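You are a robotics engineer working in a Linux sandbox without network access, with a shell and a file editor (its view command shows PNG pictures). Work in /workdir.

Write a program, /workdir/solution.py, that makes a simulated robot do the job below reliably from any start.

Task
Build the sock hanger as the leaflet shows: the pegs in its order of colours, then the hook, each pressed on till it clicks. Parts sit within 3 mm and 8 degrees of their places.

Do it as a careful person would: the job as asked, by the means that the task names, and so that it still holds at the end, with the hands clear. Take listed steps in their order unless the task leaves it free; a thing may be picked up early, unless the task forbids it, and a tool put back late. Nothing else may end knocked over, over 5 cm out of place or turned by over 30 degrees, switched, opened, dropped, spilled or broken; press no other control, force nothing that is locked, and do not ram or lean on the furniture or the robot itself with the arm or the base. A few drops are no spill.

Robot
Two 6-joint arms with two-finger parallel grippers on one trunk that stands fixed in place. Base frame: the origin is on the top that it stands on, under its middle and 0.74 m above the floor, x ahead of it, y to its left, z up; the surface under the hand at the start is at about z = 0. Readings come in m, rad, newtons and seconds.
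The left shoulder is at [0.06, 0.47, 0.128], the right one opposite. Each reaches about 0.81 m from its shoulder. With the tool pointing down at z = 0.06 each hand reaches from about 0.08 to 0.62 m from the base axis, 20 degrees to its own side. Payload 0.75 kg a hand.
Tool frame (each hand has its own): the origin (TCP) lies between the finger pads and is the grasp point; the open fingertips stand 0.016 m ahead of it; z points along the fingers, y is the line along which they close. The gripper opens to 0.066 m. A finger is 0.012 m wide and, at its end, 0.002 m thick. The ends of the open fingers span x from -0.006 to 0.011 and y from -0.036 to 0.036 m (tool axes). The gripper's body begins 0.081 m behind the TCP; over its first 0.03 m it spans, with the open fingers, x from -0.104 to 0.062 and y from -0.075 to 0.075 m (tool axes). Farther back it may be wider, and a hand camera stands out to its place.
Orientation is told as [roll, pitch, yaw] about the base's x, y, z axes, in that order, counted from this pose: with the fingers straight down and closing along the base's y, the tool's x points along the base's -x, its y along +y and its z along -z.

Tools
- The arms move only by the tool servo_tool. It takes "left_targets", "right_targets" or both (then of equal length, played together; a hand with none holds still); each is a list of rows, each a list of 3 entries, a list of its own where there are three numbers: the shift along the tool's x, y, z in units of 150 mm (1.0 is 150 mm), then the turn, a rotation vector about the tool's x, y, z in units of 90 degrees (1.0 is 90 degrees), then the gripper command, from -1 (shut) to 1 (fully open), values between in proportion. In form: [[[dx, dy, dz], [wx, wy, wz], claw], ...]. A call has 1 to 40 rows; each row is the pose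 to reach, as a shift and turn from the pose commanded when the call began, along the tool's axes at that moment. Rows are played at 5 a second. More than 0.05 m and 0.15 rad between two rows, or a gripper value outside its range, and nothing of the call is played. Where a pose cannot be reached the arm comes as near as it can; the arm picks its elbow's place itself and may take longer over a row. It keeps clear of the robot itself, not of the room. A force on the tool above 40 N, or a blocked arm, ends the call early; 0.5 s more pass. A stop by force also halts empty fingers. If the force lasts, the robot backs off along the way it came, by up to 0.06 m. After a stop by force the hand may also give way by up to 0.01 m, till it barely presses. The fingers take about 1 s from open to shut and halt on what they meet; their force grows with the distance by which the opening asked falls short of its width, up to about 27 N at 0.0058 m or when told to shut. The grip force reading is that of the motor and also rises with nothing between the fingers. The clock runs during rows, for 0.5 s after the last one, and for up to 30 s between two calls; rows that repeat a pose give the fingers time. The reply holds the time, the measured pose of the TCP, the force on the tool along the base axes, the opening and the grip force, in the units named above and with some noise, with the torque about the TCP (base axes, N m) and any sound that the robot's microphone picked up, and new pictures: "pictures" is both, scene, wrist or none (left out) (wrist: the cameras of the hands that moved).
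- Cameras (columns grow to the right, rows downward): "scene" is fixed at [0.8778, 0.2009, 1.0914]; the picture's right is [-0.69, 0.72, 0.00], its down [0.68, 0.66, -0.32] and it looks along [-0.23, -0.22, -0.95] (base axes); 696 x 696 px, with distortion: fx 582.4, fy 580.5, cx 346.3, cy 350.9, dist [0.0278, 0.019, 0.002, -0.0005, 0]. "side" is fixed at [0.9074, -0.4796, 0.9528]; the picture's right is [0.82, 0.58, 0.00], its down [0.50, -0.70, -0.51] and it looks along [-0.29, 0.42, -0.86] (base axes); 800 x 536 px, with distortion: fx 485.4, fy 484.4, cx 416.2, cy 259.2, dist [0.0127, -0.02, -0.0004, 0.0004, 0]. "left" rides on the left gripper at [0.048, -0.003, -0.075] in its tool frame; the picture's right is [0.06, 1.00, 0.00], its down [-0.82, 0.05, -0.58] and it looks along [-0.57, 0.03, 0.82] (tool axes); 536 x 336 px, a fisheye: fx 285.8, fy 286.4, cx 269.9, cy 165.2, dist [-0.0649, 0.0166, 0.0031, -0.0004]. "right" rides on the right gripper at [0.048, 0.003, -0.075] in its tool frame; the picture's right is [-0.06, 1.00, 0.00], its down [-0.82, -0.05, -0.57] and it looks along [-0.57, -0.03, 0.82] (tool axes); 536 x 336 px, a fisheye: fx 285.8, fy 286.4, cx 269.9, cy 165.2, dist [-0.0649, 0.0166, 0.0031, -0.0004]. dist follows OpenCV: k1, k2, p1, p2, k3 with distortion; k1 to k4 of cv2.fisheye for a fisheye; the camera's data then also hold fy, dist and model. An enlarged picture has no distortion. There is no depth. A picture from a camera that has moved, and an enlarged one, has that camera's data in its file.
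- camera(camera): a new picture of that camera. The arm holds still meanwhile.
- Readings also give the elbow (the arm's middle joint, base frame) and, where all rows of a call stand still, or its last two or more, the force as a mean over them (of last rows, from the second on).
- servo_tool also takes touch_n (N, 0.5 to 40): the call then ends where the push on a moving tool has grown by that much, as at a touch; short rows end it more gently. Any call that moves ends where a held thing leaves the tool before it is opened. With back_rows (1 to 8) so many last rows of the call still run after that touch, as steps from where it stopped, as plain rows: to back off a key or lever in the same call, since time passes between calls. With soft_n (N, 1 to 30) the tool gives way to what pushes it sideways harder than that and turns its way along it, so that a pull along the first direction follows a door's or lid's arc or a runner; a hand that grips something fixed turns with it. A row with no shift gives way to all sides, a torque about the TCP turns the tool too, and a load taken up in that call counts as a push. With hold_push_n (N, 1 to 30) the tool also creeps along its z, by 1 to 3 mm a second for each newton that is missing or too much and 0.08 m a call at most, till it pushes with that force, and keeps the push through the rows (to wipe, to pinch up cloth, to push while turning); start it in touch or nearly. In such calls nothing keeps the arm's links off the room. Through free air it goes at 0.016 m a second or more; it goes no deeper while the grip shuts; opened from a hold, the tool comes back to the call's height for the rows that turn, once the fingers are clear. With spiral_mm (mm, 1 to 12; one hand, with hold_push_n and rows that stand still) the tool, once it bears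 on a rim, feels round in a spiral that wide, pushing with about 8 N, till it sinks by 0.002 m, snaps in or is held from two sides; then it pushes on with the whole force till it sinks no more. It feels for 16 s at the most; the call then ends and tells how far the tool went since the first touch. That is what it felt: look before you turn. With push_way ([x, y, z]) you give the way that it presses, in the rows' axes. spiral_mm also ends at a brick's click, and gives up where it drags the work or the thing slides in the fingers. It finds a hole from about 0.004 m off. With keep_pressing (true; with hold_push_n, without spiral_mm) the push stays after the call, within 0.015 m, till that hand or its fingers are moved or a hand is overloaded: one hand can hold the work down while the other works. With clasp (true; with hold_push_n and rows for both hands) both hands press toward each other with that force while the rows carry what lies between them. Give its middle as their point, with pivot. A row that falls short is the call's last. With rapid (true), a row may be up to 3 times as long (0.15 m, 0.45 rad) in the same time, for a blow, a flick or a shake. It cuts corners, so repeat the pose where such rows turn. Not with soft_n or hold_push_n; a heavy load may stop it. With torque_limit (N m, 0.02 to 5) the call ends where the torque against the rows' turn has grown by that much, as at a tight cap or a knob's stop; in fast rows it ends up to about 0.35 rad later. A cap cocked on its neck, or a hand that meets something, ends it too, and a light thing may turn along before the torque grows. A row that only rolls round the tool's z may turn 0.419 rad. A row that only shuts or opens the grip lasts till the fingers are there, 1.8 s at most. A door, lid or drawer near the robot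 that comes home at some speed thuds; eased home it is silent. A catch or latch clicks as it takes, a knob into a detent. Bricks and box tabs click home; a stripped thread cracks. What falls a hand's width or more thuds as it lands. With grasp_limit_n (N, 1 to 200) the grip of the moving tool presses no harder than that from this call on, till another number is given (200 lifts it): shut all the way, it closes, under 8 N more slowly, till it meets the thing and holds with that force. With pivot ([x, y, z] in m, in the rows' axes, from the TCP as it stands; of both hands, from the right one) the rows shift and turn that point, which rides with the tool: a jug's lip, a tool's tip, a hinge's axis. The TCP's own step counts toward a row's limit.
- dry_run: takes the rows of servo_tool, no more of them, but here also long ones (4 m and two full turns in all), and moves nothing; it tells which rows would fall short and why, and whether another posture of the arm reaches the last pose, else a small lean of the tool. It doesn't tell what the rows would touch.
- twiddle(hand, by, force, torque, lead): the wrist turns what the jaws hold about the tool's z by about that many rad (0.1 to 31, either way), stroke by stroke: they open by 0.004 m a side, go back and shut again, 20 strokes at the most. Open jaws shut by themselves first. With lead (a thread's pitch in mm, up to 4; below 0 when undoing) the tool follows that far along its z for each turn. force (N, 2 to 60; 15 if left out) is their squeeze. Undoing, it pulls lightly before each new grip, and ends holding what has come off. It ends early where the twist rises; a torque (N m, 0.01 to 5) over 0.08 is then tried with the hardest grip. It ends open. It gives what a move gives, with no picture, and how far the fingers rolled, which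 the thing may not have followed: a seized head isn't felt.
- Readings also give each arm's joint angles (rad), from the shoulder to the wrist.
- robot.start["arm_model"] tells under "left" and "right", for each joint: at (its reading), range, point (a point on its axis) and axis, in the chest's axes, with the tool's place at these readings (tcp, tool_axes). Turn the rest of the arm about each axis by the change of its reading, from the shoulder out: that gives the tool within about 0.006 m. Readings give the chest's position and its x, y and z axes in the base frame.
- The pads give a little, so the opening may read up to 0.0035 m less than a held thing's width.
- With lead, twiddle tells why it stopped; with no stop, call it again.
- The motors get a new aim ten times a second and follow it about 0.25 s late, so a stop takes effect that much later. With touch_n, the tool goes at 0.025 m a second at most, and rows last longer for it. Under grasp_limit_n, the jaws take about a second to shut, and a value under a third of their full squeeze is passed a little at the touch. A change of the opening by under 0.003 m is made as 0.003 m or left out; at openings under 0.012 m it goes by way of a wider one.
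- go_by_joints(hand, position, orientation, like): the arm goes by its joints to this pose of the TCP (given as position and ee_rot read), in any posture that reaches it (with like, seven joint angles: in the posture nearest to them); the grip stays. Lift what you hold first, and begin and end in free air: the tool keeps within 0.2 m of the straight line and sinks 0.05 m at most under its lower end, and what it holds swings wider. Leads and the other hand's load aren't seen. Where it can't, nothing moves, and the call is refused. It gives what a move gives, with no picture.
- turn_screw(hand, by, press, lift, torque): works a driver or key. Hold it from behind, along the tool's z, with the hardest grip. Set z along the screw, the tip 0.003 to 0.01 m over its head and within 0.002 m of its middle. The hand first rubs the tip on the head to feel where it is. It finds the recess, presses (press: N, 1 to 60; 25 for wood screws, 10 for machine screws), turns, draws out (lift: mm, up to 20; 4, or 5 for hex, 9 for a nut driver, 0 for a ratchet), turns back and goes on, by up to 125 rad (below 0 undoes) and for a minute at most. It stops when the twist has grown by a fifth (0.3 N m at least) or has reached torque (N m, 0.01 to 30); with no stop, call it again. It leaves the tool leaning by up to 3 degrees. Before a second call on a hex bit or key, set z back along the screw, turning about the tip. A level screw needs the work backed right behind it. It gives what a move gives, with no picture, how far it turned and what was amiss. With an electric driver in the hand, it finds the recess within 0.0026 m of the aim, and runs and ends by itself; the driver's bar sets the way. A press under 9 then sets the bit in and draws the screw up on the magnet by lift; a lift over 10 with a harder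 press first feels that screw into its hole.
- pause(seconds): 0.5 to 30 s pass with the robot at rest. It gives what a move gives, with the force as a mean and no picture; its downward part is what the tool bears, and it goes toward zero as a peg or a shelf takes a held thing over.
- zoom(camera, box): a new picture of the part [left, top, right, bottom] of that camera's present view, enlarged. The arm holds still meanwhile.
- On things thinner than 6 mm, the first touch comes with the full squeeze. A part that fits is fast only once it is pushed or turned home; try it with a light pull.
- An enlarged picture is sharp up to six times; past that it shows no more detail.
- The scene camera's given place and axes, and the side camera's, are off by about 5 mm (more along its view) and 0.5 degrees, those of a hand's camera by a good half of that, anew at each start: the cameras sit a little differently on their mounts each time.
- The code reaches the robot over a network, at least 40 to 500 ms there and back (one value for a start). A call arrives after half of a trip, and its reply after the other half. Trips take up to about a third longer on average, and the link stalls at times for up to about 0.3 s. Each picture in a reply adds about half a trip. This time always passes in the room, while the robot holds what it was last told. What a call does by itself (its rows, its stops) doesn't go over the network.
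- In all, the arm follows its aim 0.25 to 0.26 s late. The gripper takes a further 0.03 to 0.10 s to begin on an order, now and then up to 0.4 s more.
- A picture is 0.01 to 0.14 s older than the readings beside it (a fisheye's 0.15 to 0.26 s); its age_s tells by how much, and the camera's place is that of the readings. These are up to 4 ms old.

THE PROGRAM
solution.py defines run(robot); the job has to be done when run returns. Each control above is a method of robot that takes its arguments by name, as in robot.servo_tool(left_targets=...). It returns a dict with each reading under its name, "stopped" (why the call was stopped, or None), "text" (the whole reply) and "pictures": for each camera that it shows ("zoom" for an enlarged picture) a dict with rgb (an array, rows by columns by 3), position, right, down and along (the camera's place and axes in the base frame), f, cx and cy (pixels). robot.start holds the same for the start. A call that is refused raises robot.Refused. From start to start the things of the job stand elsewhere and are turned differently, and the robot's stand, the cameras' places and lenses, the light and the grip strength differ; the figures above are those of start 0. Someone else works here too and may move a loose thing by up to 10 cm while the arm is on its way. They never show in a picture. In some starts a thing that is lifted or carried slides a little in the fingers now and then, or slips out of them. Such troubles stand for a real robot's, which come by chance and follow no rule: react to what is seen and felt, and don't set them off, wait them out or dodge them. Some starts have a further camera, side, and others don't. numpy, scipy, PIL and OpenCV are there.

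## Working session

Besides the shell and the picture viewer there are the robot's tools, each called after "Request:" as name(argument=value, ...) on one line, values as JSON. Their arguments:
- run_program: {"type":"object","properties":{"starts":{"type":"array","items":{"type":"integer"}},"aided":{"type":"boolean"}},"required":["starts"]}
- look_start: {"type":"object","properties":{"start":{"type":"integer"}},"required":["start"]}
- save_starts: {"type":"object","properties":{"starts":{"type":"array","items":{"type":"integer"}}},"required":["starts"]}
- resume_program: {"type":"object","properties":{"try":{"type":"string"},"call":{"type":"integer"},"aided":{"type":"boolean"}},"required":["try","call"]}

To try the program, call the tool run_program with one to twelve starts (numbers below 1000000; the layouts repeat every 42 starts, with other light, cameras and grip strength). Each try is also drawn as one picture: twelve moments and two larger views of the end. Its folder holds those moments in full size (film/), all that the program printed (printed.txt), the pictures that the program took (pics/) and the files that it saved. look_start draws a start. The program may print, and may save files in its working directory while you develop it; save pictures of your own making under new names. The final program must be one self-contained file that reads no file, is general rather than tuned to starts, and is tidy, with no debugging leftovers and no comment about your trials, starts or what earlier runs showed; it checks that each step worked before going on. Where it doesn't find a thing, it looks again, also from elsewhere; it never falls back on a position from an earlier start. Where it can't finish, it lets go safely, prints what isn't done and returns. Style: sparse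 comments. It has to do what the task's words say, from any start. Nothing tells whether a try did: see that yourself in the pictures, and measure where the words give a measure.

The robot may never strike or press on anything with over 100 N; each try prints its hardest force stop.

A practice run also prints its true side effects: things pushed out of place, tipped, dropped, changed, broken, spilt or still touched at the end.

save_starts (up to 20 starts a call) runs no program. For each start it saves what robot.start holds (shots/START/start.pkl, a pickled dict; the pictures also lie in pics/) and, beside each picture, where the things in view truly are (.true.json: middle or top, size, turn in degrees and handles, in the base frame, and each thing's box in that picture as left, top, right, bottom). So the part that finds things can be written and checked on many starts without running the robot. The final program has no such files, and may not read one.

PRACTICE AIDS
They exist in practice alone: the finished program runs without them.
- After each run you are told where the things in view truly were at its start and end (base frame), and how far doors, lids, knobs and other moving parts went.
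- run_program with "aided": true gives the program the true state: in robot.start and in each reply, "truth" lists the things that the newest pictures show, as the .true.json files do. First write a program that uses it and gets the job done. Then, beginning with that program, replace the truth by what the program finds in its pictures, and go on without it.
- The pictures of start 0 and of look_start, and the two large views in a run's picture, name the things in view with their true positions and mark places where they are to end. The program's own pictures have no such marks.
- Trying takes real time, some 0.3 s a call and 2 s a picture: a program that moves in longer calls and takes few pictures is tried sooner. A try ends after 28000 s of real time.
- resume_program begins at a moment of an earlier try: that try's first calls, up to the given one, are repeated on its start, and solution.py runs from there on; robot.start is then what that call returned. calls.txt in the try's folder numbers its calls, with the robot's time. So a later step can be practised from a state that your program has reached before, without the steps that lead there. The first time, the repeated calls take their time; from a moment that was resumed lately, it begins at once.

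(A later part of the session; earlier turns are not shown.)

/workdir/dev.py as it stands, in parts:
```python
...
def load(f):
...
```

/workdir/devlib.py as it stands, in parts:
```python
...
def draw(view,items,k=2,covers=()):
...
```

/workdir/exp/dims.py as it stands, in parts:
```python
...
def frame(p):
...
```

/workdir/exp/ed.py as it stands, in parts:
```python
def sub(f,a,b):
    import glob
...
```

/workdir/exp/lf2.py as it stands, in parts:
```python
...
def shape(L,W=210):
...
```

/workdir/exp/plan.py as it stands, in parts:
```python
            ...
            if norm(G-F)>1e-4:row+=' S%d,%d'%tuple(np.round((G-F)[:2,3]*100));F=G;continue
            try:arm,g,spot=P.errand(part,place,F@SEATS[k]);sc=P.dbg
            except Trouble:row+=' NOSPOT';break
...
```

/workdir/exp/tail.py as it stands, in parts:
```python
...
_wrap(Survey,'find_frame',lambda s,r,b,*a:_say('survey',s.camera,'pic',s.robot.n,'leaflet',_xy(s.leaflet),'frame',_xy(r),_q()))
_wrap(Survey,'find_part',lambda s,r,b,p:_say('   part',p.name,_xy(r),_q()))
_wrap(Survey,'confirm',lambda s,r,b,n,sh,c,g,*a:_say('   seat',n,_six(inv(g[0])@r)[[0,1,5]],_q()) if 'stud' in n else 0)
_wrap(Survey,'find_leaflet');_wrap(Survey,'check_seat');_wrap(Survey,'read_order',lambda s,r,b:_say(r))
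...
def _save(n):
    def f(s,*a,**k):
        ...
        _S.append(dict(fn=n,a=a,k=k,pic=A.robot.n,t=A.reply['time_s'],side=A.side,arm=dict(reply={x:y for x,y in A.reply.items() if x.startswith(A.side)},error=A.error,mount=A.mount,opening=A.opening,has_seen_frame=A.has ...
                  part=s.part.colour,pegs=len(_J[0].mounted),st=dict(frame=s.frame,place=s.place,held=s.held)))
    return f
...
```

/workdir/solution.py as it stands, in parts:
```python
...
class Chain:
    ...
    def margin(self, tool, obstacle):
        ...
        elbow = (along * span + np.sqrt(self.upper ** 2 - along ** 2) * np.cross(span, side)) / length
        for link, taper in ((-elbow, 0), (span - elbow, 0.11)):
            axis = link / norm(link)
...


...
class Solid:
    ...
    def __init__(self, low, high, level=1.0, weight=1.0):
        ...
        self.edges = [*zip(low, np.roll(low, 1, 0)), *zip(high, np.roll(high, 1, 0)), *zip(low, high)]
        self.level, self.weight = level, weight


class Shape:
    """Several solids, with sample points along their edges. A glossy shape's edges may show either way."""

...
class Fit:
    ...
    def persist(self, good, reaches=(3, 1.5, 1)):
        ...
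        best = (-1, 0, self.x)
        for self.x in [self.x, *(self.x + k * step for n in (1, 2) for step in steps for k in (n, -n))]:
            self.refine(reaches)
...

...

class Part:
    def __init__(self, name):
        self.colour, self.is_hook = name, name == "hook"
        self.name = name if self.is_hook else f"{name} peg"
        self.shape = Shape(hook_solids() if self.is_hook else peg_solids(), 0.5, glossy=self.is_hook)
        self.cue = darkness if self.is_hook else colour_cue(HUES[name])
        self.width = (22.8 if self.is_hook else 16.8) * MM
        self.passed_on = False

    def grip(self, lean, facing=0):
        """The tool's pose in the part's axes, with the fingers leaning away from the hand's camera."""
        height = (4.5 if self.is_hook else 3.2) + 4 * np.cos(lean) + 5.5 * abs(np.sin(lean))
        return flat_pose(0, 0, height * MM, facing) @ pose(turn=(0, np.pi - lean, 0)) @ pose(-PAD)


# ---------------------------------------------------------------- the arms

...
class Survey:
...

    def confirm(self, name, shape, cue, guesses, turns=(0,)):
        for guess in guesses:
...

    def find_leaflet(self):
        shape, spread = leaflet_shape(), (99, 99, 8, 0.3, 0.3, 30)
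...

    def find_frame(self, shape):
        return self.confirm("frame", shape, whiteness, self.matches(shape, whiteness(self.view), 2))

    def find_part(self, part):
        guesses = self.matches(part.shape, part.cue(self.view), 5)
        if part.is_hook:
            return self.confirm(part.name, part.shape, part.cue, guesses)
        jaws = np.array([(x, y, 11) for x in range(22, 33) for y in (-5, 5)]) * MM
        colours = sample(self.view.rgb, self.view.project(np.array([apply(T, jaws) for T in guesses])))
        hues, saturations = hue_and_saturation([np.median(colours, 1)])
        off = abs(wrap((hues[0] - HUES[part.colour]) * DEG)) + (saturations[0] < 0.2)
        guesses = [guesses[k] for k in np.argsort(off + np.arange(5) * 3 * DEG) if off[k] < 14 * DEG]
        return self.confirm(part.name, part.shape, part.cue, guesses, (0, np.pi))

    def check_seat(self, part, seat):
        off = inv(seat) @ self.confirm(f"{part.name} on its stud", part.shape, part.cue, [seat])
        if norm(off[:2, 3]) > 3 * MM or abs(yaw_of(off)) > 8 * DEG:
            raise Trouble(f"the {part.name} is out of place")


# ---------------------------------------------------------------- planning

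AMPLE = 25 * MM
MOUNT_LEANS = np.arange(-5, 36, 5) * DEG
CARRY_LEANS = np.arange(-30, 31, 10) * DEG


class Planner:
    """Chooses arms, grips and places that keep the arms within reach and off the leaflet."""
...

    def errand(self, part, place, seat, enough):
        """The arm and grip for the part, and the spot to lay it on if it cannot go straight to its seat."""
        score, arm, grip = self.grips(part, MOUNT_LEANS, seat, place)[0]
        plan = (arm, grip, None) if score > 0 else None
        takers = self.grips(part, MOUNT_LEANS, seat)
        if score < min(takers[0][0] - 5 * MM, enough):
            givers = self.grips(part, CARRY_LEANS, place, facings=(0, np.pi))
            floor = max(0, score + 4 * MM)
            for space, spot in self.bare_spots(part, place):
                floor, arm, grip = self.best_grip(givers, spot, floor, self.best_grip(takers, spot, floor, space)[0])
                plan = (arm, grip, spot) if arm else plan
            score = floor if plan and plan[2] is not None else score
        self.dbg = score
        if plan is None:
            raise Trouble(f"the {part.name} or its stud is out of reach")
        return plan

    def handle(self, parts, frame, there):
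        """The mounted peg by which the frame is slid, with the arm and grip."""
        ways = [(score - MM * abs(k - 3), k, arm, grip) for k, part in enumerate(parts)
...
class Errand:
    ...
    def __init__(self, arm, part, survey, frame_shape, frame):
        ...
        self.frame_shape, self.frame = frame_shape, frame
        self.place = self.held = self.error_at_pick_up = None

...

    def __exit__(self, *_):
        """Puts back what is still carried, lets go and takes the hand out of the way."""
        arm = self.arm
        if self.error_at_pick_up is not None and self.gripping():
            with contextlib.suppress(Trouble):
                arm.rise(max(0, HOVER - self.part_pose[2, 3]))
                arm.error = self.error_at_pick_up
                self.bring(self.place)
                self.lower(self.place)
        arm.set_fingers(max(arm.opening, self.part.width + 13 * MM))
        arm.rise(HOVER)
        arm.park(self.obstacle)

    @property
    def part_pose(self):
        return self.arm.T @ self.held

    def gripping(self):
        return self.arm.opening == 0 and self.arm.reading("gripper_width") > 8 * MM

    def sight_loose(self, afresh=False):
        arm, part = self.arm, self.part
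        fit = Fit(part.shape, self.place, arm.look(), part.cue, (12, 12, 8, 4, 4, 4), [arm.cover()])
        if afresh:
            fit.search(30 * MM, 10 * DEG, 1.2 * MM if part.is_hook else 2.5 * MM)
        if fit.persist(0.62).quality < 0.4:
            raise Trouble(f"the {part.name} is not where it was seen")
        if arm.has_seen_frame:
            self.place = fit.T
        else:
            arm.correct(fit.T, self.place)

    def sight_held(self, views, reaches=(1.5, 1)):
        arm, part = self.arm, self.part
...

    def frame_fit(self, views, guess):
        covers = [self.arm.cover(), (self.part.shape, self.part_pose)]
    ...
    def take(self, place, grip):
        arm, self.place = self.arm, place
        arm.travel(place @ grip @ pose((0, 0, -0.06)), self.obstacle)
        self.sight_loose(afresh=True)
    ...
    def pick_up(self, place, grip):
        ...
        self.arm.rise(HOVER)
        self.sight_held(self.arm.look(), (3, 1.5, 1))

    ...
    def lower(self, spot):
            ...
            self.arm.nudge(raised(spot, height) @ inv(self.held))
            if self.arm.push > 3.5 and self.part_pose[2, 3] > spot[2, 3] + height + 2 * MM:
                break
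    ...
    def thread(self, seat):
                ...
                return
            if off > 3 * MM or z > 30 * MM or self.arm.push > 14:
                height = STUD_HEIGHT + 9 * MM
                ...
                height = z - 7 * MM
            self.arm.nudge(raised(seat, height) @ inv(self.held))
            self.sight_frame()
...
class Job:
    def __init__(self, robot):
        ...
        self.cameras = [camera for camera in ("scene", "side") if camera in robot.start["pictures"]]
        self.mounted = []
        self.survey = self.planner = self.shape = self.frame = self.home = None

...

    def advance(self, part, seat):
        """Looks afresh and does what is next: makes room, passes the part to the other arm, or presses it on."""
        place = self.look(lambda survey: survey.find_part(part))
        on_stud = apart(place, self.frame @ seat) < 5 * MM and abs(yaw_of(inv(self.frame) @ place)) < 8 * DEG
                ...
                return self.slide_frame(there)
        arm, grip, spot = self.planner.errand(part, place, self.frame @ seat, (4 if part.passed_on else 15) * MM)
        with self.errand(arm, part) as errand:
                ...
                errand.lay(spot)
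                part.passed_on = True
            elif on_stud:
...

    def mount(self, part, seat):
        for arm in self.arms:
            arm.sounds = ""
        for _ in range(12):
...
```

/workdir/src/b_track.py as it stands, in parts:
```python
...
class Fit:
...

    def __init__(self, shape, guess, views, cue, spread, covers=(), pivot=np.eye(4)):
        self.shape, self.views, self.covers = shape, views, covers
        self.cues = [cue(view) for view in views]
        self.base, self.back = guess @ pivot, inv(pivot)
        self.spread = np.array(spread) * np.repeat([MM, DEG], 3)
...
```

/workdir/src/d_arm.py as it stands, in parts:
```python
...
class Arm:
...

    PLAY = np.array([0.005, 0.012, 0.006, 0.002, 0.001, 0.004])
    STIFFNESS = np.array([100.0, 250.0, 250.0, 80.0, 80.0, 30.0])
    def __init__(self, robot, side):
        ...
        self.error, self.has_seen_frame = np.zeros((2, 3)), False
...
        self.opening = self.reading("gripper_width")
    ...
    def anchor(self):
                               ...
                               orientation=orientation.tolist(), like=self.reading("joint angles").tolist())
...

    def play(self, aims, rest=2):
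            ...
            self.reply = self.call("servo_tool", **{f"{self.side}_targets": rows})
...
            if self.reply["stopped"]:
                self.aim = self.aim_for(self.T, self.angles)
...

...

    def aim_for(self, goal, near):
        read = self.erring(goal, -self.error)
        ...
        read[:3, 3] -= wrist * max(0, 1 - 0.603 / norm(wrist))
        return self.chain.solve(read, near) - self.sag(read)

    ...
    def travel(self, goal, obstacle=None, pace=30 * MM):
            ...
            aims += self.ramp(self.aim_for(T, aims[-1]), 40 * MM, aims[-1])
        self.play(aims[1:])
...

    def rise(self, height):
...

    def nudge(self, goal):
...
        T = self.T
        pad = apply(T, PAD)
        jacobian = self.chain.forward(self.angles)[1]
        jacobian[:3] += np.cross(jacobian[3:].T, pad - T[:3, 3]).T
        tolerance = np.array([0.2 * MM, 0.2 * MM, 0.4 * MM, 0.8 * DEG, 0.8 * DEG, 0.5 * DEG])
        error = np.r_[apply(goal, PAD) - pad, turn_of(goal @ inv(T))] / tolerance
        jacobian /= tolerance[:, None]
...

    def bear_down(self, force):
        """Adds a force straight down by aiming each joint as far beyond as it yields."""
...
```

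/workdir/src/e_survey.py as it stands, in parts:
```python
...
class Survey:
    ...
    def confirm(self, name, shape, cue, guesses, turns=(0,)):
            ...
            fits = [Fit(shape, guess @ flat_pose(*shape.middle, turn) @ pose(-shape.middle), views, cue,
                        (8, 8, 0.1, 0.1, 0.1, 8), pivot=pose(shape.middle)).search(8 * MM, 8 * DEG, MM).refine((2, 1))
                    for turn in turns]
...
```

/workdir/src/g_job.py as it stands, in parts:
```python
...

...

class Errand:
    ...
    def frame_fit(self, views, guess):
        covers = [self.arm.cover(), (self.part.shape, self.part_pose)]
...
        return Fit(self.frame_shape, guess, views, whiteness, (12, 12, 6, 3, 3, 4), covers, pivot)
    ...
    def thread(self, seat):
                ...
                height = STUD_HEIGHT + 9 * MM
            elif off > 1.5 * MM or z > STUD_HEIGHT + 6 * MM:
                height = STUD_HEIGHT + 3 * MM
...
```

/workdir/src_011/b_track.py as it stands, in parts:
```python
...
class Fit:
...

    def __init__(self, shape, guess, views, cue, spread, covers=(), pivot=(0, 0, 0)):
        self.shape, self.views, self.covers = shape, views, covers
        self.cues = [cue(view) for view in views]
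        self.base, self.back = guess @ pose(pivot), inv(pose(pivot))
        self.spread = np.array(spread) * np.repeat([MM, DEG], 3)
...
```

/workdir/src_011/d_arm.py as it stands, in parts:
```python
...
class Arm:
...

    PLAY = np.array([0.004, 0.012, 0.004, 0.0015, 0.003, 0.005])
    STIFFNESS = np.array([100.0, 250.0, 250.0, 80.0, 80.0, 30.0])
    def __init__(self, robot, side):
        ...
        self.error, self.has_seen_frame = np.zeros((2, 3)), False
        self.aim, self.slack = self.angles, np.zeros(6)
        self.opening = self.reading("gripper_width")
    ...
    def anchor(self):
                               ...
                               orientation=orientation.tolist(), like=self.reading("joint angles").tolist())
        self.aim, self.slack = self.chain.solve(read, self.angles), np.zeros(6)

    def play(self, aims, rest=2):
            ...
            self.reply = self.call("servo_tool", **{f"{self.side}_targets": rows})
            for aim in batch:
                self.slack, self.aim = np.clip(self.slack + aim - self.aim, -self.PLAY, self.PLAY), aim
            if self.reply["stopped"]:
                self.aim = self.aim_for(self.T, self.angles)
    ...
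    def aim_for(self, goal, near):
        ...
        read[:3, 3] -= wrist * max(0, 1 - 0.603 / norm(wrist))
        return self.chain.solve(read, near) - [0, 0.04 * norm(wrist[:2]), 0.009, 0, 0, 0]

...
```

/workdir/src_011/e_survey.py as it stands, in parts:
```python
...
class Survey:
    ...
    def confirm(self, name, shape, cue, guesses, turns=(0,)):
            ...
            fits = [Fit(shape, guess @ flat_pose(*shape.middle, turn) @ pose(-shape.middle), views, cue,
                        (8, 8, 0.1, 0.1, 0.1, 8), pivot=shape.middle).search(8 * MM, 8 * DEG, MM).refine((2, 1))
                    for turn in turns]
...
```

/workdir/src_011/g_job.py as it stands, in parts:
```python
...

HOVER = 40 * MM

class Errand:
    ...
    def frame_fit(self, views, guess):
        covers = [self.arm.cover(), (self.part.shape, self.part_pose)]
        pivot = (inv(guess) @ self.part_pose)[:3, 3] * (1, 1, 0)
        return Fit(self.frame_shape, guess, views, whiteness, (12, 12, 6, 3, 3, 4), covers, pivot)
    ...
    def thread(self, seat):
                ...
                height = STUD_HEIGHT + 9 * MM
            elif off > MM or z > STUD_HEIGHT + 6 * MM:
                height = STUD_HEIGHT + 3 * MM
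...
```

```bash
cd /workdir && rm -rf src_011 && cp -r src src_011 && ./py - <<'E'
from ed import sub
s=open('src/d_arm.py').read()
a,b=s.index("    def nudge(self, goal):"),s.index("    def bear_down(")
s=s[:a]+'''    def nudge(self, goal):
        """A short, exact move: each joint is aimed beyond its goal by what it sags and sticks."""
        T = self.T
        pad = apply(T, PAD)
        jacobian = self.chain.forward(self.angles)[1]
        jacobian[:3] += np.cross(jacobian[3:].T, pad - T[:3, 3]).T
        tolerance = np.array([0.2 * MM, 0.2 * MM, 0.4 * MM, 0.8 * DEG, 0.8 * DEG, 0.5 * DEG])
        error = np.r_[apply(goal, PAD) - pad, turn_of(goal @ inv(T))] / tolerance
        jacobian /= tolerance[:, None]
        step = np.linalg.solve(jacobian.T @ jacobian + np.eye(6) / 0.06 ** 2, jacobian.T @ error)
        at_rest = self.angles - self.sag(T)
        self.bias += 0.2 * (self.aim - self.slack - at_rest - self.bias)
        self.slack = self.PLAY * np.clip(step / 0.003, -1, 1)
        start = at_rest + self.bias + self.slack
        self.play(self.ramp(start + step, 6 * MM, start))

'''+s[b:]
open('src/d_arm.py','w').write(s)
sub('d',"[0.004, 0.012, 0.004, 0.0015, 0.003, 0.005]","[0.005, 0.012, 0.006, 0.002, 0.001, 0.004]")
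sub('d',"self.aim, self.slack = self.angles, np.zeros(6)","self.aim, self.slack, self.bias = self.angles, np.zeros(6), np.zeros(6)")
sub('d',"self.aim, self.slack = self.chain.solve(read, self.angles), np.zeros(6)","self.aim, self.bias = self.chain.solve(read, self.angles), np.zeros(6)")
sub('d',"""            for aim in batch:
                self.slack, self.aim = np.clip(self.slack + aim - self.aim, -self.PLAY, self.PLAY), aim
""","""            self.aim = batch[-1]
""")
sub('d',"""        self.play(aims[1:])
""","""        self.play(aims[1:])
        for step in np.diff(aims, axis=0):
            self.slack = np.clip(self.slack + step, -self.PLAY, self.PLAY)
""")
sub('d',"""    def aim_for(self, goal, near):""","""    def sag(self, T):
        return np.array([0, 0.04 * norm(self.chain.span(T)[:2]), 0.009, 0, 0, 0])

    def aim_for(self, goal, near):""")
sub('d',"- [0, 0.04 * norm(wrist[:2]), 0.009, 0, 0, 0]","- self.sag(read)")
sub('b',"covers=(), pivot=(0, 0, 0)):","covers=(), pivot=np.eye(4)):")
sub('b',"guess @ pose(pivot), inv(pose(pivot))","guess @ pivot, inv(pivot)")
sub('e',"pivot=shape.middle)","pivot=pose(shape.middle))")
sub('g',"pivot = (inv(guess) @ self.part_pose)[:3, 3] * (1, 1, 0)","pivot = pose((inv(guess) @ self.part_pose)[:3, 3] * (1, 1, 0))")
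sub('g',"HOVER = 40 * MM","HOVER = 65 * MM")
sub('g',"elif off > MM or","elif off > 1.5 * MM or")
E
cat > exp/replay.py <<'E'
from devlib import *
from pic import pictures
class Rb:
    class Refused(Exception):pass
    def __init__(s,run):
        s.run=glob.glob('runs/'+run)[0];s.S,s.start=pickle.load(open(s.run+'/sights.pkl','rb'));s.P=pictures(s.run);s.n=0
    def pic(s):s.n+=1;return load(s.P[s.n-1][2])
    def camera(s,camera):return {'pictures':{camera:s.pic()}}
    def zoom(s,camera,box):return {'pictures':{'zoom':s.pic()}}
    def errand(s,r):
        A=Arm(s,r['side']);A.__dict__.update(r['arm']);s.n=r['pic']
        E=Errand.__new__(Errand);E.arm=A;E.part=Part(r['part']);E.frame_shape=Shape(frame_solids(r['pegs']));E.__dict__.update(r['st']);return E
    def at(s,t):return min(s.S,key=lambda r:abs(r['t']-t))
E
cat > exp/hd.py <<'E'
from replay import *
ims=[]
for run,t,after in[('011_start71',238,1),('011_start71',569,1),('011_start60',543,0)]:
    R=Rb(run);r=R.at(t);E=R.errand(r);A=E.arm
    if after:
        E.sight_loose();E.held=inv(A.T)@E.place;E.held[1,3]=0;A.opening=0;A.reply=dict(A.reply);A.reply[A.side+'_gripper_width']=.0156
    views=A.look();part=E.part
    for mode in('search','multi'):
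        t0=time.time()
        mk=lambda:Fit(part.shape,E.part_pose,views,part.cue,(5,5,2,3,3,15),[A.cover()],pose((0,0,7*MM),(90*DEG,0,0)))
        if mode=='search':f=mk().search(9*MM,30*DEG,1.5*MM).refine((2,1))
        else:
            fs=[]
            for a in(0,-12,-24,-36,12,24):
                f=mk();f.x[5]=a*DEG;fs.append(f.search(9*MM,5*DEG,1.5*MM).refine((2,1)))
            print([round(f.quality,2) for f in fs]);f=max(fs,key=lambda f:f.quality)
        print(run,mode,round(f.quality,2),f.x/np.repeat([MM,DEG],3),'%.1fs'%(time.time()-t0))
    ims.append(cv2.resize(draw(views[1],[(part.shape,f.T)],1,[A.cover()]),(420,400)))
cv2.imwrite('v/held.png',np.hstack(ims))
E
./py exp/hd.py
```

```text
011_start71 search 0.78 [ -1.44  -2.18   0.04  -1.93  -0.47 -23.29] 0.1s
[np.float64(0.37), np.float64(0.78), np.float64(0.78), np.float64(0.78), np.float64(0.35), np.float64(0.29)]
011_start71 multi 0.78 [ -1.44  -2.18   0.04  -1.94  -0.48 -23.3 ] 0.6s
011_start71 search 0.84 [ -1.46  -5.63  -0.11   1.18  -0.17 -19.35] 0.2s
[np.float64(0.44), np.float64(0.84), np.float64(0.84), np.float64(0.61), np.float64(0.42), np.float64(0.45)]
011_start71 multi 0.84 [ -1.46  -5.64  -0.11   1.18  -0.17 -19.35] 0.7s
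011_start60 search 0.88 [ -1.19  -2.67  -0.13   1.21   0.36 -20.55] 0.1s
[np.float64(0.41), np.float64(0.88), np.float64(0.88), np.float64(0.42), np.float64(0.42), np.float64(0.42)]
011_start60 multi 0.88 [ -1.19  -2.67  -0.13   1.21   0.36 -20.55] 0.6s
```

View /workdir/v/held.png

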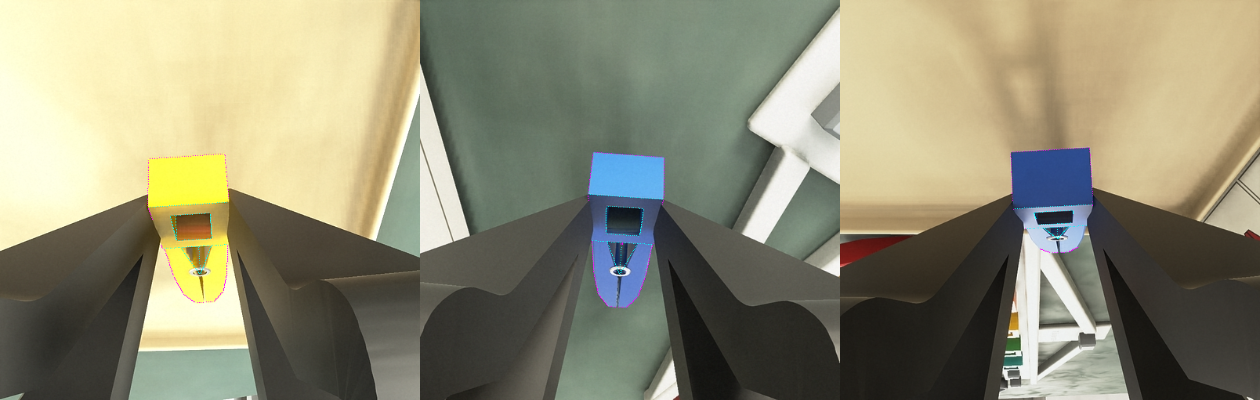

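```bash
cd /workdir && ./py - <<'E'
from ed import sub
def cut(f,a,b,new):
    import glob
    f=glob.glob('src/'+f+'*')[0];s=open(f).read();i=s.index(a);j=s.index(b,i) if b else len(s);open(f,'w').write(s[:i]+new+s[j:])
open('exp/ed.py','a').write('''def cut(f,a,b,new):
    import glob
    f=glob.glob('/workdir/src/'+f+'*')[0] if '/' not in f else f
    s=open(f).read();i=s.index(a);j=s.index(b,i) if b else len(s);open(f,'w').write(s[:i]+new+s[j:])
''')
cut('c',"class Part:",None,'''class Part:
    def __init__(self, label, on_side=False):
        self.label, self.is_hook, self.on_side = label, label == "hook", on_side
        self.name = label if self.is_hook else f"{label} peg"
        solids = hook_solids() if self.is_hook else peg_solids()
        if on_side:
            solids = [solid.moved(pose((0, 6.5 * MM, 8.45 * MM), (90 * DEG, 0, 0))) for solid in solids]
        self.shape = Shape(solids, 0.5, glossy=self.is_hook)
        self.cue = darkness if self.is_hook else colour_cue(HUES[label])
        self.width, self.tip_height = np.array((22.8, 4.5) if self.is_hook else (13, 6) if on_side else (16.8, 3.2)) * MM

    def grip(self, lean, facing=0):
        """The tool's pose in the part's axes, with the fingers leaning away from the hand's camera."""
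        height = self.tip_height + (4 * np.cos(lean) + 5.5 * abs(np.sin(lean))) * MM
        return flat_pose(0, 0, height, facing) @ pose(turn=(0, np.pi - lean, 0)) @ pose(-PAD)
''')
sub('b',"""        self.level, self.weight = level, weight
""","""        self.level, self.weight = level, weight

    def moved(self, T):
        return Solid(*np.split(apply(T, self.corners) / MM, 2), self.level, self.weight)
""")
sub('b',"for n in (1, 2) for step","for n in (1, 2, 3.5) for step")
sub('a',"""        for link, taper in""","""        spare = min(spare, 0.1 * (np.arccos(tool[:3, 2] @ (span - elbow) / self.fore) - 0.2))
        for link, taper in""")
cut('e',"    def confirm(","    def find_leaflet",'''    def confirm(self, name, shapes, cue, guesses, turns=(0,), tilt=0.1):
        """The best fit of any of the shapes in a close-up, at the first guess where one fits."""
        for guess in guesses:
            views, fits = [self.close_up(apply(guess, shapes[0].corners))], []
            for shape, turn in itertools.product(shapes, turns):
                turned = guess @ flat_pose(*shape.middle, turn) @ pose(-shape.middle)
                fit = Fit(shape, turned, views, cue, (8, 8, 0.1, tilt, tilt, 8), pivot=pose(shape.middle))
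                fits.append(fit.search(8 * MM, 8 * DEG, MM).persist(0.65 if tilt > 1 else -1, (2, 1)))
            best = max(fits, key=lambda fit: fit.quality)
            if best.quality > 0.38:
                return best
        raise Trouble(f"the {self.camera} camera does not show the {name}")

''')
cut('e',"    def find_frame(",None,'''    def find_frame(self, shape):
        return self.confirm("frame", [shape], whiteness, self.matches(shape, whiteness(self.view), 2)).T

    def find_part(self, part):
        """The part as it lies, and its pose."""
        guesses = self.matches(part.shape, part.cue(self.view), 5)
        if part.is_hook:
            return part, self.confirm(part.name, [part.shape], part.cue, guesses).T
        jaws = np.array([(x, y, 11) for x in range(22, 33) for y in (-5, 5)]) * MM
        colours = sample(self.view.rgb, self.view.project(np.array([apply(T, jaws) for T in guesses])))
        hues, saturations = hue_and_saturation([np.median(colours, 1)])
        off = abs(wrap((hues[0] - HUES[part.label]) * DEG)) + (saturations[0] < 0.2)
        guesses = [guesses[k] for k in np.argsort(off + np.arange(5) * 3 * DEG) if off[k] < 14 * DEG]
        tipped = Part(part.label, on_side=True)
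        fit = self.confirm(part.name, [part.shape, tipped.shape], part.cue, guesses, (0, np.pi))
        return part if fit.shape is part.shape else tipped, fit.T

    def check_seat(self, part, seat):
        off = inv(seat) @ self.confirm(f"{part.name} on its stud", [part.shape], part.cue, [seat]).T
        if norm(off[:2, 3]) > 3 * MM or abs(yaw_of(off)) > 8 * DEG:
            raise Trouble(f"the {part.name} is out of place")
''')
cut('f',"    def errand(","    def handle(",'''    def errand(self, part, place, seat, enough):
        """The arm and grip for the part, and the spot to lay it on if it cannot go straight to its seat."""
        score, arm, grip = (0, None, None) if part.on_side else self.grips(part, MOUNT_LEANS, seat, place)[0]
        plan = (arm, grip, None) if score > 0 else None
        takers = self.grips(part, MOUNT_LEANS, seat)
        if plan is None or score < min(takers[0][0] - 5 * MM, enough):
            givers = self.grips(part, CARRY_LEANS, place, facings=(0, np.pi))
            floor = max(0, score + 4 * MM)
            for (space, spot), tip in itertools.product(self.bare_spots(part, place), TIPS[part.on_side]):
                ceiling = self.best_grip(takers, spot, floor, space)[0]
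                floor, arm, grip = self.best_grip(givers, spot @ tip, floor, ceiling)
                plan = (arm, grip, spot @ tip) if arm else plan
            score = floor if plan and plan[2] is not None else score
        self.dbg = score
        if plan is None:
            raise Trouble(f"the {part.name} or its stud is out of reach")
        return plan

''')
sub('f',"31, 10) * DEG\n","31, 10) * DEG\n# A peg on its side is laid down so far tipped that it falls flat.\nTIPS = {False: [np.eye(4)], True: [pose((0, 0, 10 * MM), (roll * DEG, 0, 0)) for roll in (-52, 52)]}\n")
cut('g',"    def __exit__(","    def sight_loose(",'''    def __exit__(self, *_):
        """Puts back what is still carried, lets go and takes the hand out of the way."""
        arm = self.arm
        if self.error_at_pick_up is not None and self.gripping():
            with contextlib.suppress(Trouble):
                arm.rise(max(0, HOVER - self.part_pose[2, 3]))
                arm.error = self.error_at_pick_up
                self.bring(self.place)
                self.lower(self.place)
        arm.set_fingers(max(arm.opening, self.part.width + 13 * MM))
        arm.travel(arm.T @ pose((0, 0, -20 * MM)), pace=10 * MM)
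        arm.rise(50 * MM)
        arm.park(self.obstacle)

    @property
    def part_pose(self):
        return self.arm.T @ self.held

    def gripping(self):
        return self.arm.opening == 0 and self.arm.reading("gripper_width") > 8 * MM

    def droop(self):
        return abs(turn_of(self.grip @ self.held)[1])

    def can_level(self, place):
        """Whether the hand has room to make up for how the part has turned in the fingers."""
        tool = place @ inv(self.held)
        return self.droop() < 8 * DEG or tool[2, 2] < -0.72 and self.arm.chain.margin(tool, self.obstacle) > 3 * MM

    def tool_over(self, place, height):
        return raised(place @ (inv(self.held) if self.can_level(place) else self.grip), height)

''')
sub('g',"self.place = self.held = self.error_at_pick_up = None","self.place = self.grip = self.held = self.error_at_pick_up = None")
cut('g',"    def sight_held(","    def frame_fit(",'''    def sight_held(self, views):
        arm, part = self.arm, self.part
        if not self.gripping():
            raise Trouble(f"the {part.name} has left the fingers")
        pads = pose((0, 0, 7 * MM), (90 * DEG, 0, 0))
        kept, slid = (Fit(part.shape, self.part_pose, views, part.cue, (4, 4, 2, 3, 3, pitch), [arm.cover()], pads)
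                      for pitch in (6, 15))
        slid.search(9 * MM, 30 * DEG, 1.5 * MM)
        fit = max(kept.refine((1.5, 1)), slid.refine((3, 1.5, 1)), key=lambda fit: fit.quality)
        if fit.quality < 0.42:
            raise Trouble(f"the {part.name} sits badly in the fingers")
        self.held = inv(arm.T) @ fit.T

''')
sub('g',"arm, self.place = self.arm, place\n","arm, self.place, self.grip = self.arm, place, grip\n")
cut('g',"        self.sight_held(self.arm.look(), (3","            if self.arm.push > 3.5",'''        self.sight_held(self.arm.look())
        if self.droop() > 13 * DEG or (self.grip @ self.held)[2, 3] < -4.5 * MM:
            raise Trouble(f"the {self.part.name} slid in the fingers")

    def bring(self, place):
        self.arm.travel(self.tool_over(place, HOVER), self.obstacle, 25 * MM)

    def lower(self, spot):
        for height in np.r_[25, 10:-16:-4] * MM:
            self.arm.nudge(self.tool_over(spot, height))
''')
sub('g',"""            if off > 3 * MM or""","""            if not self.can_level(seat):
                raise Trouble(f"the {self.part.name} slid in the fingers")
            if off > 3 * MM or""")
sub('g',"self.arm.nudge(raised(seat, height) @ inv(self.held))","self.arm.nudge(self.tool_over(seat, height))")
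sub('g',"        place = self.look(lambda survey: survey.find_part(part))","        part, place = self.look(lambda survey: survey.find_part(due))")
sub('g',"def advance(self, part, seat):","def advance(self, due, seat):")
sub('g',"(4 if part.passed_on else 15) * MM)","(4 if self.passed_on else 15) * MM)")
sub('g',"part.passed_on = True","self.passed_on = True")
sub('g',"""    def mount(self, part, seat):
""","""    def mount(self, part, seat):
        self.passed_on = False
""")
sub('g',"        self.mounted = []\n","        self.mounted, self.passed_on = [], False\n")
sub('g',"part.colour","part.label")
sub('exp/tail.py',"s.part.colour,","s.part.label,on_side=s.part.on_side,")
sub('exp/tail.py',"held=s.held)","held=s.held,grip=s.grip)")
sub('exp/tail.py',"p.name,_xy(r),_q()","p.name,_xy(r[1]),'SIDE'*r[0].on_side,_q()")
sub('exp/tail.py',"inv(g[0])@r)","inv(g[0])@r.T)")
sub('exp/replay.py',"Part(r['part'])","Part(r['part'],r.get('on_side',False))")
sub('exp/plan.py',"part.colour","part.label")
sub('exp/plan.py',"F@SEATS[k]);sc","F@SEATS[k],.015 if place[2,3] else .004);sc")
E
cat > exp/drop.py <<'E'

# ---- practice only: let go of parts on the way, to exercise the recovery
_bring=Errand.bring;_D={}
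def _dropping(s,place):
    rng=_D.setdefault('rng',np.random.default_rng(int(abs(s.frame[0,3])*1e7)))
    n=_D.get(s.part.label,0)
    if n<1 and not s.part.on_side and place is not s.place and (s.arm._ph=='thread' or rng.random()<.5):
        _D[s.part.label]=n+1;A=s.arm;P=A.path(A.T,s.tool_over(place,HOVER),.01)
        for _ in range(50):
            u=rng.uniform(.3,1);tilt=np.array([rng.choice([0,0,40,-40]),rng.uniform(-5,25),0])
            G=P[int(u*len(P))]@s.held@pose(turn=tilt*DEG)@inv(s.held)
            if A.chain.margin(G,s.obstacle)>.012:
                _say('  DROP',s.part.label,'%.2f'%u,tilt);A.travel(G,s.obstacle);A.set_fingers(.035)
                raise Trouble('practice drop of '+s.part.label)
    _bring(s,place)
Errand.bring=_dropping
E
./py exp/plan.py 18 6 4 38 2>&1 | tail; ./mk; cat exp/drop.py >> solution.py; python3 -m py_compile solution.py
```

```text
18 78 | r10 | R r35 | r15 | S0,-1 r25 | S-2,6 l30 | S0,-2 R l5 | l10 | S1,-3 R r5!path[40  0 40] 5s
 6 62 | r10 | R r35 | r15 | S-2,-2 r25 | S3,4 l15 | R(m13) l0 | l10 | S-2,-4 R(m7) r20(m6) 5s
 4 99 | r10 | S0,-2 R(m13) r15 | S0,4 R(m13) l30(m12) | R l20 | l10 | R l20 | l10 | l10 6s
38 76 | r10 | R r25 | r10 | S0,-1 r25 | S0,4 l10 | R l0!path[36  5 40] | l10 | S-2,-3 R(m7) r30(m8) 4s
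```

Request:
run_program(starts=[60,71,48,10,2,13])

```text
start 60: the program ran to its end; ended at 1097 s after 717 calls; force stops 0; side effects: none; picture: runs/012_start60/film.png
truly, at the start (base frame, m): sock hanger frame middle [0.486, -0.02, 0.009], turned 90.0 degrees; red sock peg middle [0.455, -0.286, 0.011], turned 80.0 degrees; orange sock peg middle [0.575, 0.344, 0.011], turned 62.0 degrees; yellow sock peg middle [0.564, -0.304, 0.011], turned 80.0 degrees; green sock peg middle [0.546, -0.413, 0.011], turned 80.0 degrees; teal sock peg middle [0.606, 0.401, 0.011], turned 62.0 degrees; blue sock peg middle [0.437, -0.394, 0.011], turned 80.0 degrees; purple sock peg middle [0.544, 0.287, 0.011], turned 62.0 degrees; hanger hook middle [0.474, 0.398, 0.01], turned 62.0 degrees; hanger leaflet middle [0.24, 0.041, 0.133], turned 90.0 degrees; hanger peg tray middle [0.504, -0.35, 0.007], turned 80.0 degrees; hanger hook tray middle [0.525, 0.371, 0.007], turned 62.0 degrees
truly, at the end (base frame, m): sock hanger frame middle [0.503, -0.011, 0.009], turned 93.0 degrees; red sock peg middle [0.57, -0.16, 0.011], turned 89.0 degrees; orange sock peg middle [0.567, -0.109, 0.011], turned 92.0 degrees; yellow sock peg middle [0.565, -0.058, 0.01], turned -87.0 degrees; green sock peg middle [0.546, -0.413, 0.011], turned 80.0 degrees; teal sock peg middle [0.606, 0.401, 0.011], turned 62.0 degrees; blue sock peg middle [0.437, -0.394, 0.011], turned 80.0 degrees; purple sock peg middle [0.544, 0.287, 0.011], turned 62.0 degrees; hanger hook middle [0.474, 0.398, 0.01], turned 62.0 degrees; hanger hook tray middle [0.525, 0.371, 0.007], turned 62.0 degrees; hanger peg tray middle [0.504, -0.35, 0.007], turned 80.0 degrees
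Setback: practice drop of red.
Setback: the red peg slid in the fingers.
Setback: practice drop of orange.
Setback: practice drop of yellow.
Setback: the yellow peg did not click.
Setback: the yellow peg did not click.
Setback: the yellow peg did not click.
Setback: the yellow peg did not click.
Setback: the yellow peg did not click.
Setback: the yellow peg did not click.
Setback: the yellow peg did not click.
Setback: the yellow peg did not click.
Setback: the yellow peg did not click.
Setback: the yellow peg did not click.
Not done: the yellow peg would not go on. Still to go on: yellow, green, teal, blue, purple, hook
real 1137 s

start 71: the program ran to its end; ended at 877 s after 635 calls; force stops 0; side effects: none; picture: runs/012_start71/film.png
truly, at the start (base frame, m): sock hanger frame middle [0.455, 0.03, 0.009], turned 73.0 degrees; red sock peg middle [0.481, -0.269, 0.011], turned 74.0 degrees; orange sock peg middle [0.557, 0.369, 0.011], turned 93.0 degrees; yellow sock peg middle [0.587, -0.298, 0.011], turned 74.0 degrees; green sock peg middle [0.558, -0.404, 0.011], turned 74.0 degrees; teal sock peg middle [0.554, 0.434, 0.011], turned 93.0 degrees; blue sock peg middle [0.452, -0.375, 0.011], turned 74.0 degrees; purple sock peg middle [0.561, 0.304, 0.011], turned 93.0 degrees; hanger hook middle [0.443, 0.363, 0.01], turned 93.0 degrees; hanger leaflet middle [0.213, 0.023, 0.133], turned 100.0 degrees; hanger peg tray middle [0.523, -0.337, 0.007], turned 74.0 degrees; hanger hook tray middle [0.501, 0.366, 0.007], turned 93.0 degrees
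truly, at the end (base frame, m): sock hanger frame middle [0.45, -0.003, 0.009], turned 74.0 degrees; red sock peg middle [0.468, -0.163, 0.011], turned 75.0 degrees; orange sock peg middle [0.481, -0.115, 0.011], turned 74.0 degrees; yellow sock peg middle [0.495, -0.067, 0.01], turned -106.0 degrees; green sock peg middle [0.557, -0.41, 0.011], turned 75.0 degrees; teal sock peg middle [0.554, 0.434, 0.011], turned 93.0 degrees; blue sock peg middle [0.451, -0.381, 0.011], turned 75.0 degrees; purple sock peg middle [0.561, 0.304, 0.011], turned 93.0 degrees; hanger hook middle [0.443, 0.363, 0.01], turned 93.0 degrees; hanger hook tray middle [0.501, 0.366, 0.007], turned 93.0 degrees; hanger peg tray middle [0.521, -0.343, 0.007], turned 75.0 degrees
Setback: practice drop of red.
Setback: practice drop of orange.
Setback: practice drop of yellow.
Setback: the yellow peg is not where it was seen.
Setback: the fingers did not get round the yellow peg.
Setback: the yellow peg did not click.
Setback: the yellow peg did not click.
Setback: the yellow peg did not click.
Setback: the yellow peg did not click.
Setback: the yellow peg did not click.
Setback: the yellow peg did not click.
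Not done: the yellow peg would not go on. Still to go on: yellow, green, teal, blue, purple, hook
real 994 s

start 48: the program ran to its end; ended at 595 s after 474 calls; force stops 0; side effects: none; picture: runs/012_start48/film.png
truly, at the start (base frame, m): sock hanger frame middle [0.454, 0.019, 0.009], turned 78.0 degrees; red sock peg middle [0.446, -0.277, 0.011], turned 102.0 degrees; orange sock peg middle [0.581, 0.323, 0.011], turned 89.0 degrees; yellow sock peg middle [0.554, -0.254, 0.011], turned 102.0 degrees; green sock peg middle [0.577, -0.362, 0.011], turned 102.0 degrees; teal sock peg middle [0.582, 0.388, 0.011], turned 89.0 degrees; blue sock peg middle [0.469, -0.384, 0.011], turned 102.0 degrees; purple sock peg middle [0.58, 0.258, 0.011], turned 89.0 degrees; hanger hook middle [0.467, 0.325, 0.01], turned 89.0 degrees; hanger leaflet middle [0.221, 0.007, 0.133], turned 78.0 degrees; hanger peg tray middle [0.515, -0.318, 0.007], turned 102.0 degrees; hanger hook tray middle [0.525, 0.324, 0.007], turned 89.0 degrees
truly, at the end (base frame, m): sock hanger frame middle [0.444, 0.029, 0.009], turned 79.0 degrees; red sock peg middle [0.476, -0.13, 0.012], turned 79.0 degrees; orange sock peg middle [0.485, -0.081, 0.01], turned -101.0 degrees; yellow sock peg middle [0.554, -0.254, 0.011], turned 102.0 degrees; green sock peg middle [0.577, -0.362, 0.011], turned 102.0 degrees; teal sock peg middle [0.582, 0.388, 0.011], turned 89.0 degrees; blue sock peg middle [0.469, -0.384, 0.011], turned 102.0 degrees; purple sock peg middle [0.58, 0.258, 0.011], turned 89.0 degrees; hanger hook middle [0.467, 0.325, 0.01], turned 89.0 degrees; hanger hook tray middle [0.525, 0.324, 0.007], turned 89.0 degrees; hanger peg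 tray middle [0.515, -0.318, 0.007], turned 102.0 degrees
Setback: the red peg is not where it was seen.
Setback: practice drop of red.
Setback: practice drop of orange.
Setback: the orange peg did not click.
Setback: the fingers did not shut on the orange peg.
Setback: the fingers did not shut on the orange peg.
Setback: the fingers did not shut on the orange peg.
Setback: the fingers did not shut on the orange peg.
Setback: the fingers did not shut on the orange peg.
Setback: the fingers did not shut on the orange peg.
Setback: the fingers did not shut on the orange peg.
Setback: the fingers did not shut on the orange peg.
Not done: the orange peg would not go on. Still to go on: orange, yellow, green, teal, blue, purple, hook
real 652 s

start 10: the program ran to its end; ended at 1116 s after 879 calls; force stops 0; side effects: none; picture: runs/012_start10/film.png
truly, at the start (base frame, m): sock hanger frame middle [0.463, -0.013, 0.009], turned 89.0 degrees; red sock peg middle [0.461, -0.265, 0.011], turned 83.0 degrees; orange sock peg middle [0.56, 0.333, 0.011], turned 79.0 degrees; yellow sock peg middle [0.571, -0.278, 0.011], turned 83.0 degrees; green sock peg middle [0.558, -0.387, 0.011], turned 83.0 degrees; teal sock peg middle [0.572, 0.397, 0.011], turned 79.0 degrees; blue sock peg middle [0.449, -0.374, 0.011], turned 83.0 degrees; purple sock peg middle [0.548, 0.269, 0.011], turned 79.0 degrees; hanger hook middle [0.447, 0.354, 0.01], turned 79.0 degrees; hanger leaflet middle [0.209, 0.021, 0.133], turned 78.0 degrees; hanger peg tray middle [0.513, -0.326, 0.007], turned 83.0 degrees; hanger hook tray middle [0.504, 0.343, 0.007], turned 79.0 degrees
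truly, at the end (base frame, m): sock hanger frame middle [0.456, -0.04, 0.009], turned 90.0 degrees; red sock peg middle [0.515, -0.191, 0.011], turned 90.0 degrees; orange sock peg middle [0.515, -0.141, 0.012], turned 89.0 degrees; yellow sock peg middle [0.516, -0.09, 0.011], turned 90.0 degrees; green sock peg middle [0.516, -0.04, 0.011], turned 90.0 degrees; teal sock peg middle [0.516, 0.01, 0.01], turned -90.0 degrees; blue sock peg middle [0.448, -0.375, 0.011], turned 83.0 degrees; purple sock peg middle [0.548, 0.269, 0.011], turned 79.0 degrees; hanger hook middle [0.447, 0.354, 0.01], turned 79.0 degrees; hanger hook tray middle [0.504, 0.343, 0.007], turned 79.0 degrees; hanger peg tray middle [0.512, -0.328, 0.007], turned 83.0 degrees
Setback: practice drop of red.
Setback: practice drop of orange.
Setback: practice drop of yellow.
Setback: practice drop of green.
Setback: practice drop of teal.
Setback: the teal peg did not click.
Setback: the teal peg did not click.
Setback: the teal peg did not click.
Setback: the teal peg did not click.
Setback: the teal peg did not click.
Setback: the teal peg did not click.
Setback: the teal peg did not click.
Setback: the teal peg did not click.
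Not done: the teal peg would not go on. Still to go on: teal, blue, purple, hook
real 1261 s

start 2: the program ran to its end; ended at 386 s after 289 calls; force stops 0; side effects: none; picture: runs/012_start2/film.png
truly, at the start (base frame, m): sock hanger frame middle [0.486, 0.01, 0.009], turned 90.0 degrees; red sock peg middle [0.426, -0.323, 0.011], turned 122.0 degrees; orange sock peg middle [0.57, 0.383, 0.011], turned 115.0 degrees; yellow sock peg middle [0.518, -0.264, 0.011], turned 122.0 degrees; green sock peg middle [0.577, -0.357, 0.011], turned 122.0 degrees; teal sock peg middle [0.542, 0.442, 0.011], turned 115.0 degrees; blue sock peg middle [0.485, -0.416, 0.011], turned 122.0 degrees; purple sock peg middle [0.597, 0.324, 0.011], turned 115.0 degrees; hanger hook middle [0.466, 0.334, 0.01], turned 115.0 degrees; hanger leaflet middle [0.193, 0.045, 0.133], turned 86.0 degrees; hanger peg tray middle [0.504, -0.338, 0.007], turned 122.0 degrees; hanger hook tray middle [0.518, 0.359, 0.007], turned 115.0 degrees
truly, at the end (base frame, m): sock hanger frame middle [0.486, 0.01, 0.009], turned 90.0 degrees; red sock peg middle [0.454, -0.282, 0.011], turned 118.0 degrees; orange sock peg middle [0.57, 0.383, 0.011], turned 115.0 degrees; yellow sock peg middle [0.529, -0.294, 0.011], turned 117.0 degrees; green sock peg middle [0.579, -0.395, 0.011], turned 115.0 degrees; teal sock peg middle [0.542, 0.442, 0.011], turned 115.0 degrees; blue sock peg middle [0.488, -0.44, 0.011], turned 120.0 degrees; purple sock peg middle [0.597, 0.324, 0.011], turned 115.0 degrees; hanger hook middle [0.466, 0.334, 0.01], turned 115.0 degrees; hanger peg tray middle [0.509, -0.365, 0.007], turned 118.0 degrees; hanger hook tray middle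 [0.518, 0.359, 0.007], turned 115.0 degrees
Setback: practice drop of red.
Setback: the fingers did not shut on the red peg.
Setback: the fingers did not shut on the red peg.
Setback: the fingers did not shut on the red peg.
Setback: the fingers did not shut on the red peg.
Setback: the fingers did not shut on the red peg.
Setback: the fingers did not shut on the red peg.
Setback: the fingers did not shut on the red peg.
Setback: the fingers did not shut on the red peg.
Setback: the fingers did not shut on the red peg.
Setback: the fingers did not shut on the red peg.
Setback: the fingers did not shut on the red peg.
Not done: the red peg would not go on. Still to go on: red, orange, yellow, green, teal, blue, purple, hook
real 384 s

start 13: the program ran to its end; ended at 562 s after 435 calls; force stops 0; side effects: none; picture: runs/012_start13/film.png
truly, at the start (base frame, m): sock hanger frame middle [0.452, 0.006, 0.009], turned 103.0 degrees; red sock peg middle [0.452, -0.255, 0.011], turned 73.0 degrees; orange sock peg middle [0.57, 0.359, 0.011], turned 96.0 degrees; yellow sock peg middle [0.557, -0.287, 0.011], turned 73.0 degrees; green sock peg middle [0.526, -0.392, 0.011], turned 73.0 degrees; teal sock peg middle [0.563, 0.424, 0.011], turned 96.0 degrees; blue sock peg middle [0.42, -0.361, 0.011], turned 73.0 degrees; purple sock peg middle [0.576, 0.295, 0.011], turned 96.0 degrees; hanger hook middle [0.456, 0.348, 0.01], turned 96.0 degrees; hanger leaflet middle [0.187, 0.017, 0.133], turned 99.0 degrees; hanger hook tray middle [0.513, 0.354, 0.007], turned 96.0 degrees; hanger peg tray middle [0.492, -0.325, 0.007], turned 73.0 degrees
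truly, at the end (base frame, m): sock hanger frame middle [0.456, 0.01, 0.009], turned 104.0 degrees; red sock peg middle [0.55, -0.121, 0.01], turned -76.0 degrees; orange sock peg middle [0.57, 0.359, 0.011], turned 96.0 degrees; yellow sock peg middle [0.557, -0.287, 0.011], turned 73.0 degrees; green sock peg middle [0.526, -0.392, 0.011], turned 73.0 degrees; teal sock peg middle [0.563, 0.424, 0.011], turned 96.0 degrees; blue sock peg middle [0.42, -0.361, 0.011], turned 73.0 degrees; purple sock peg middle [0.576, 0.295, 0.011], turned 96.0 degrees; hanger hook middle [0.456, 0.348, 0.01], turned 96.0 degrees; hanger hook tray middle [0.513, 0.354, 0.007], turned 96.0 degrees; hanger peg tray middle [0.492, -0.325, 0.007], turned 73.0 degrees
Setback: practice drop of red.
Setback: the red peg did not click.
Setback: the red peg did not click.
Setback: the red peg did not click.
Setback: the red peg did not click.
Setback: the red peg did not click.
Setback: the red peg did not click.
Setback: the red peg did not click.
Setback: the red peg did not click.
Setback: the red peg did not click.
Setback: the red peg did not click.
Not done: the red peg would not go on. Still to go on: red, orange, yellow, green, teal, blue, purple, hook
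real 591 s
```

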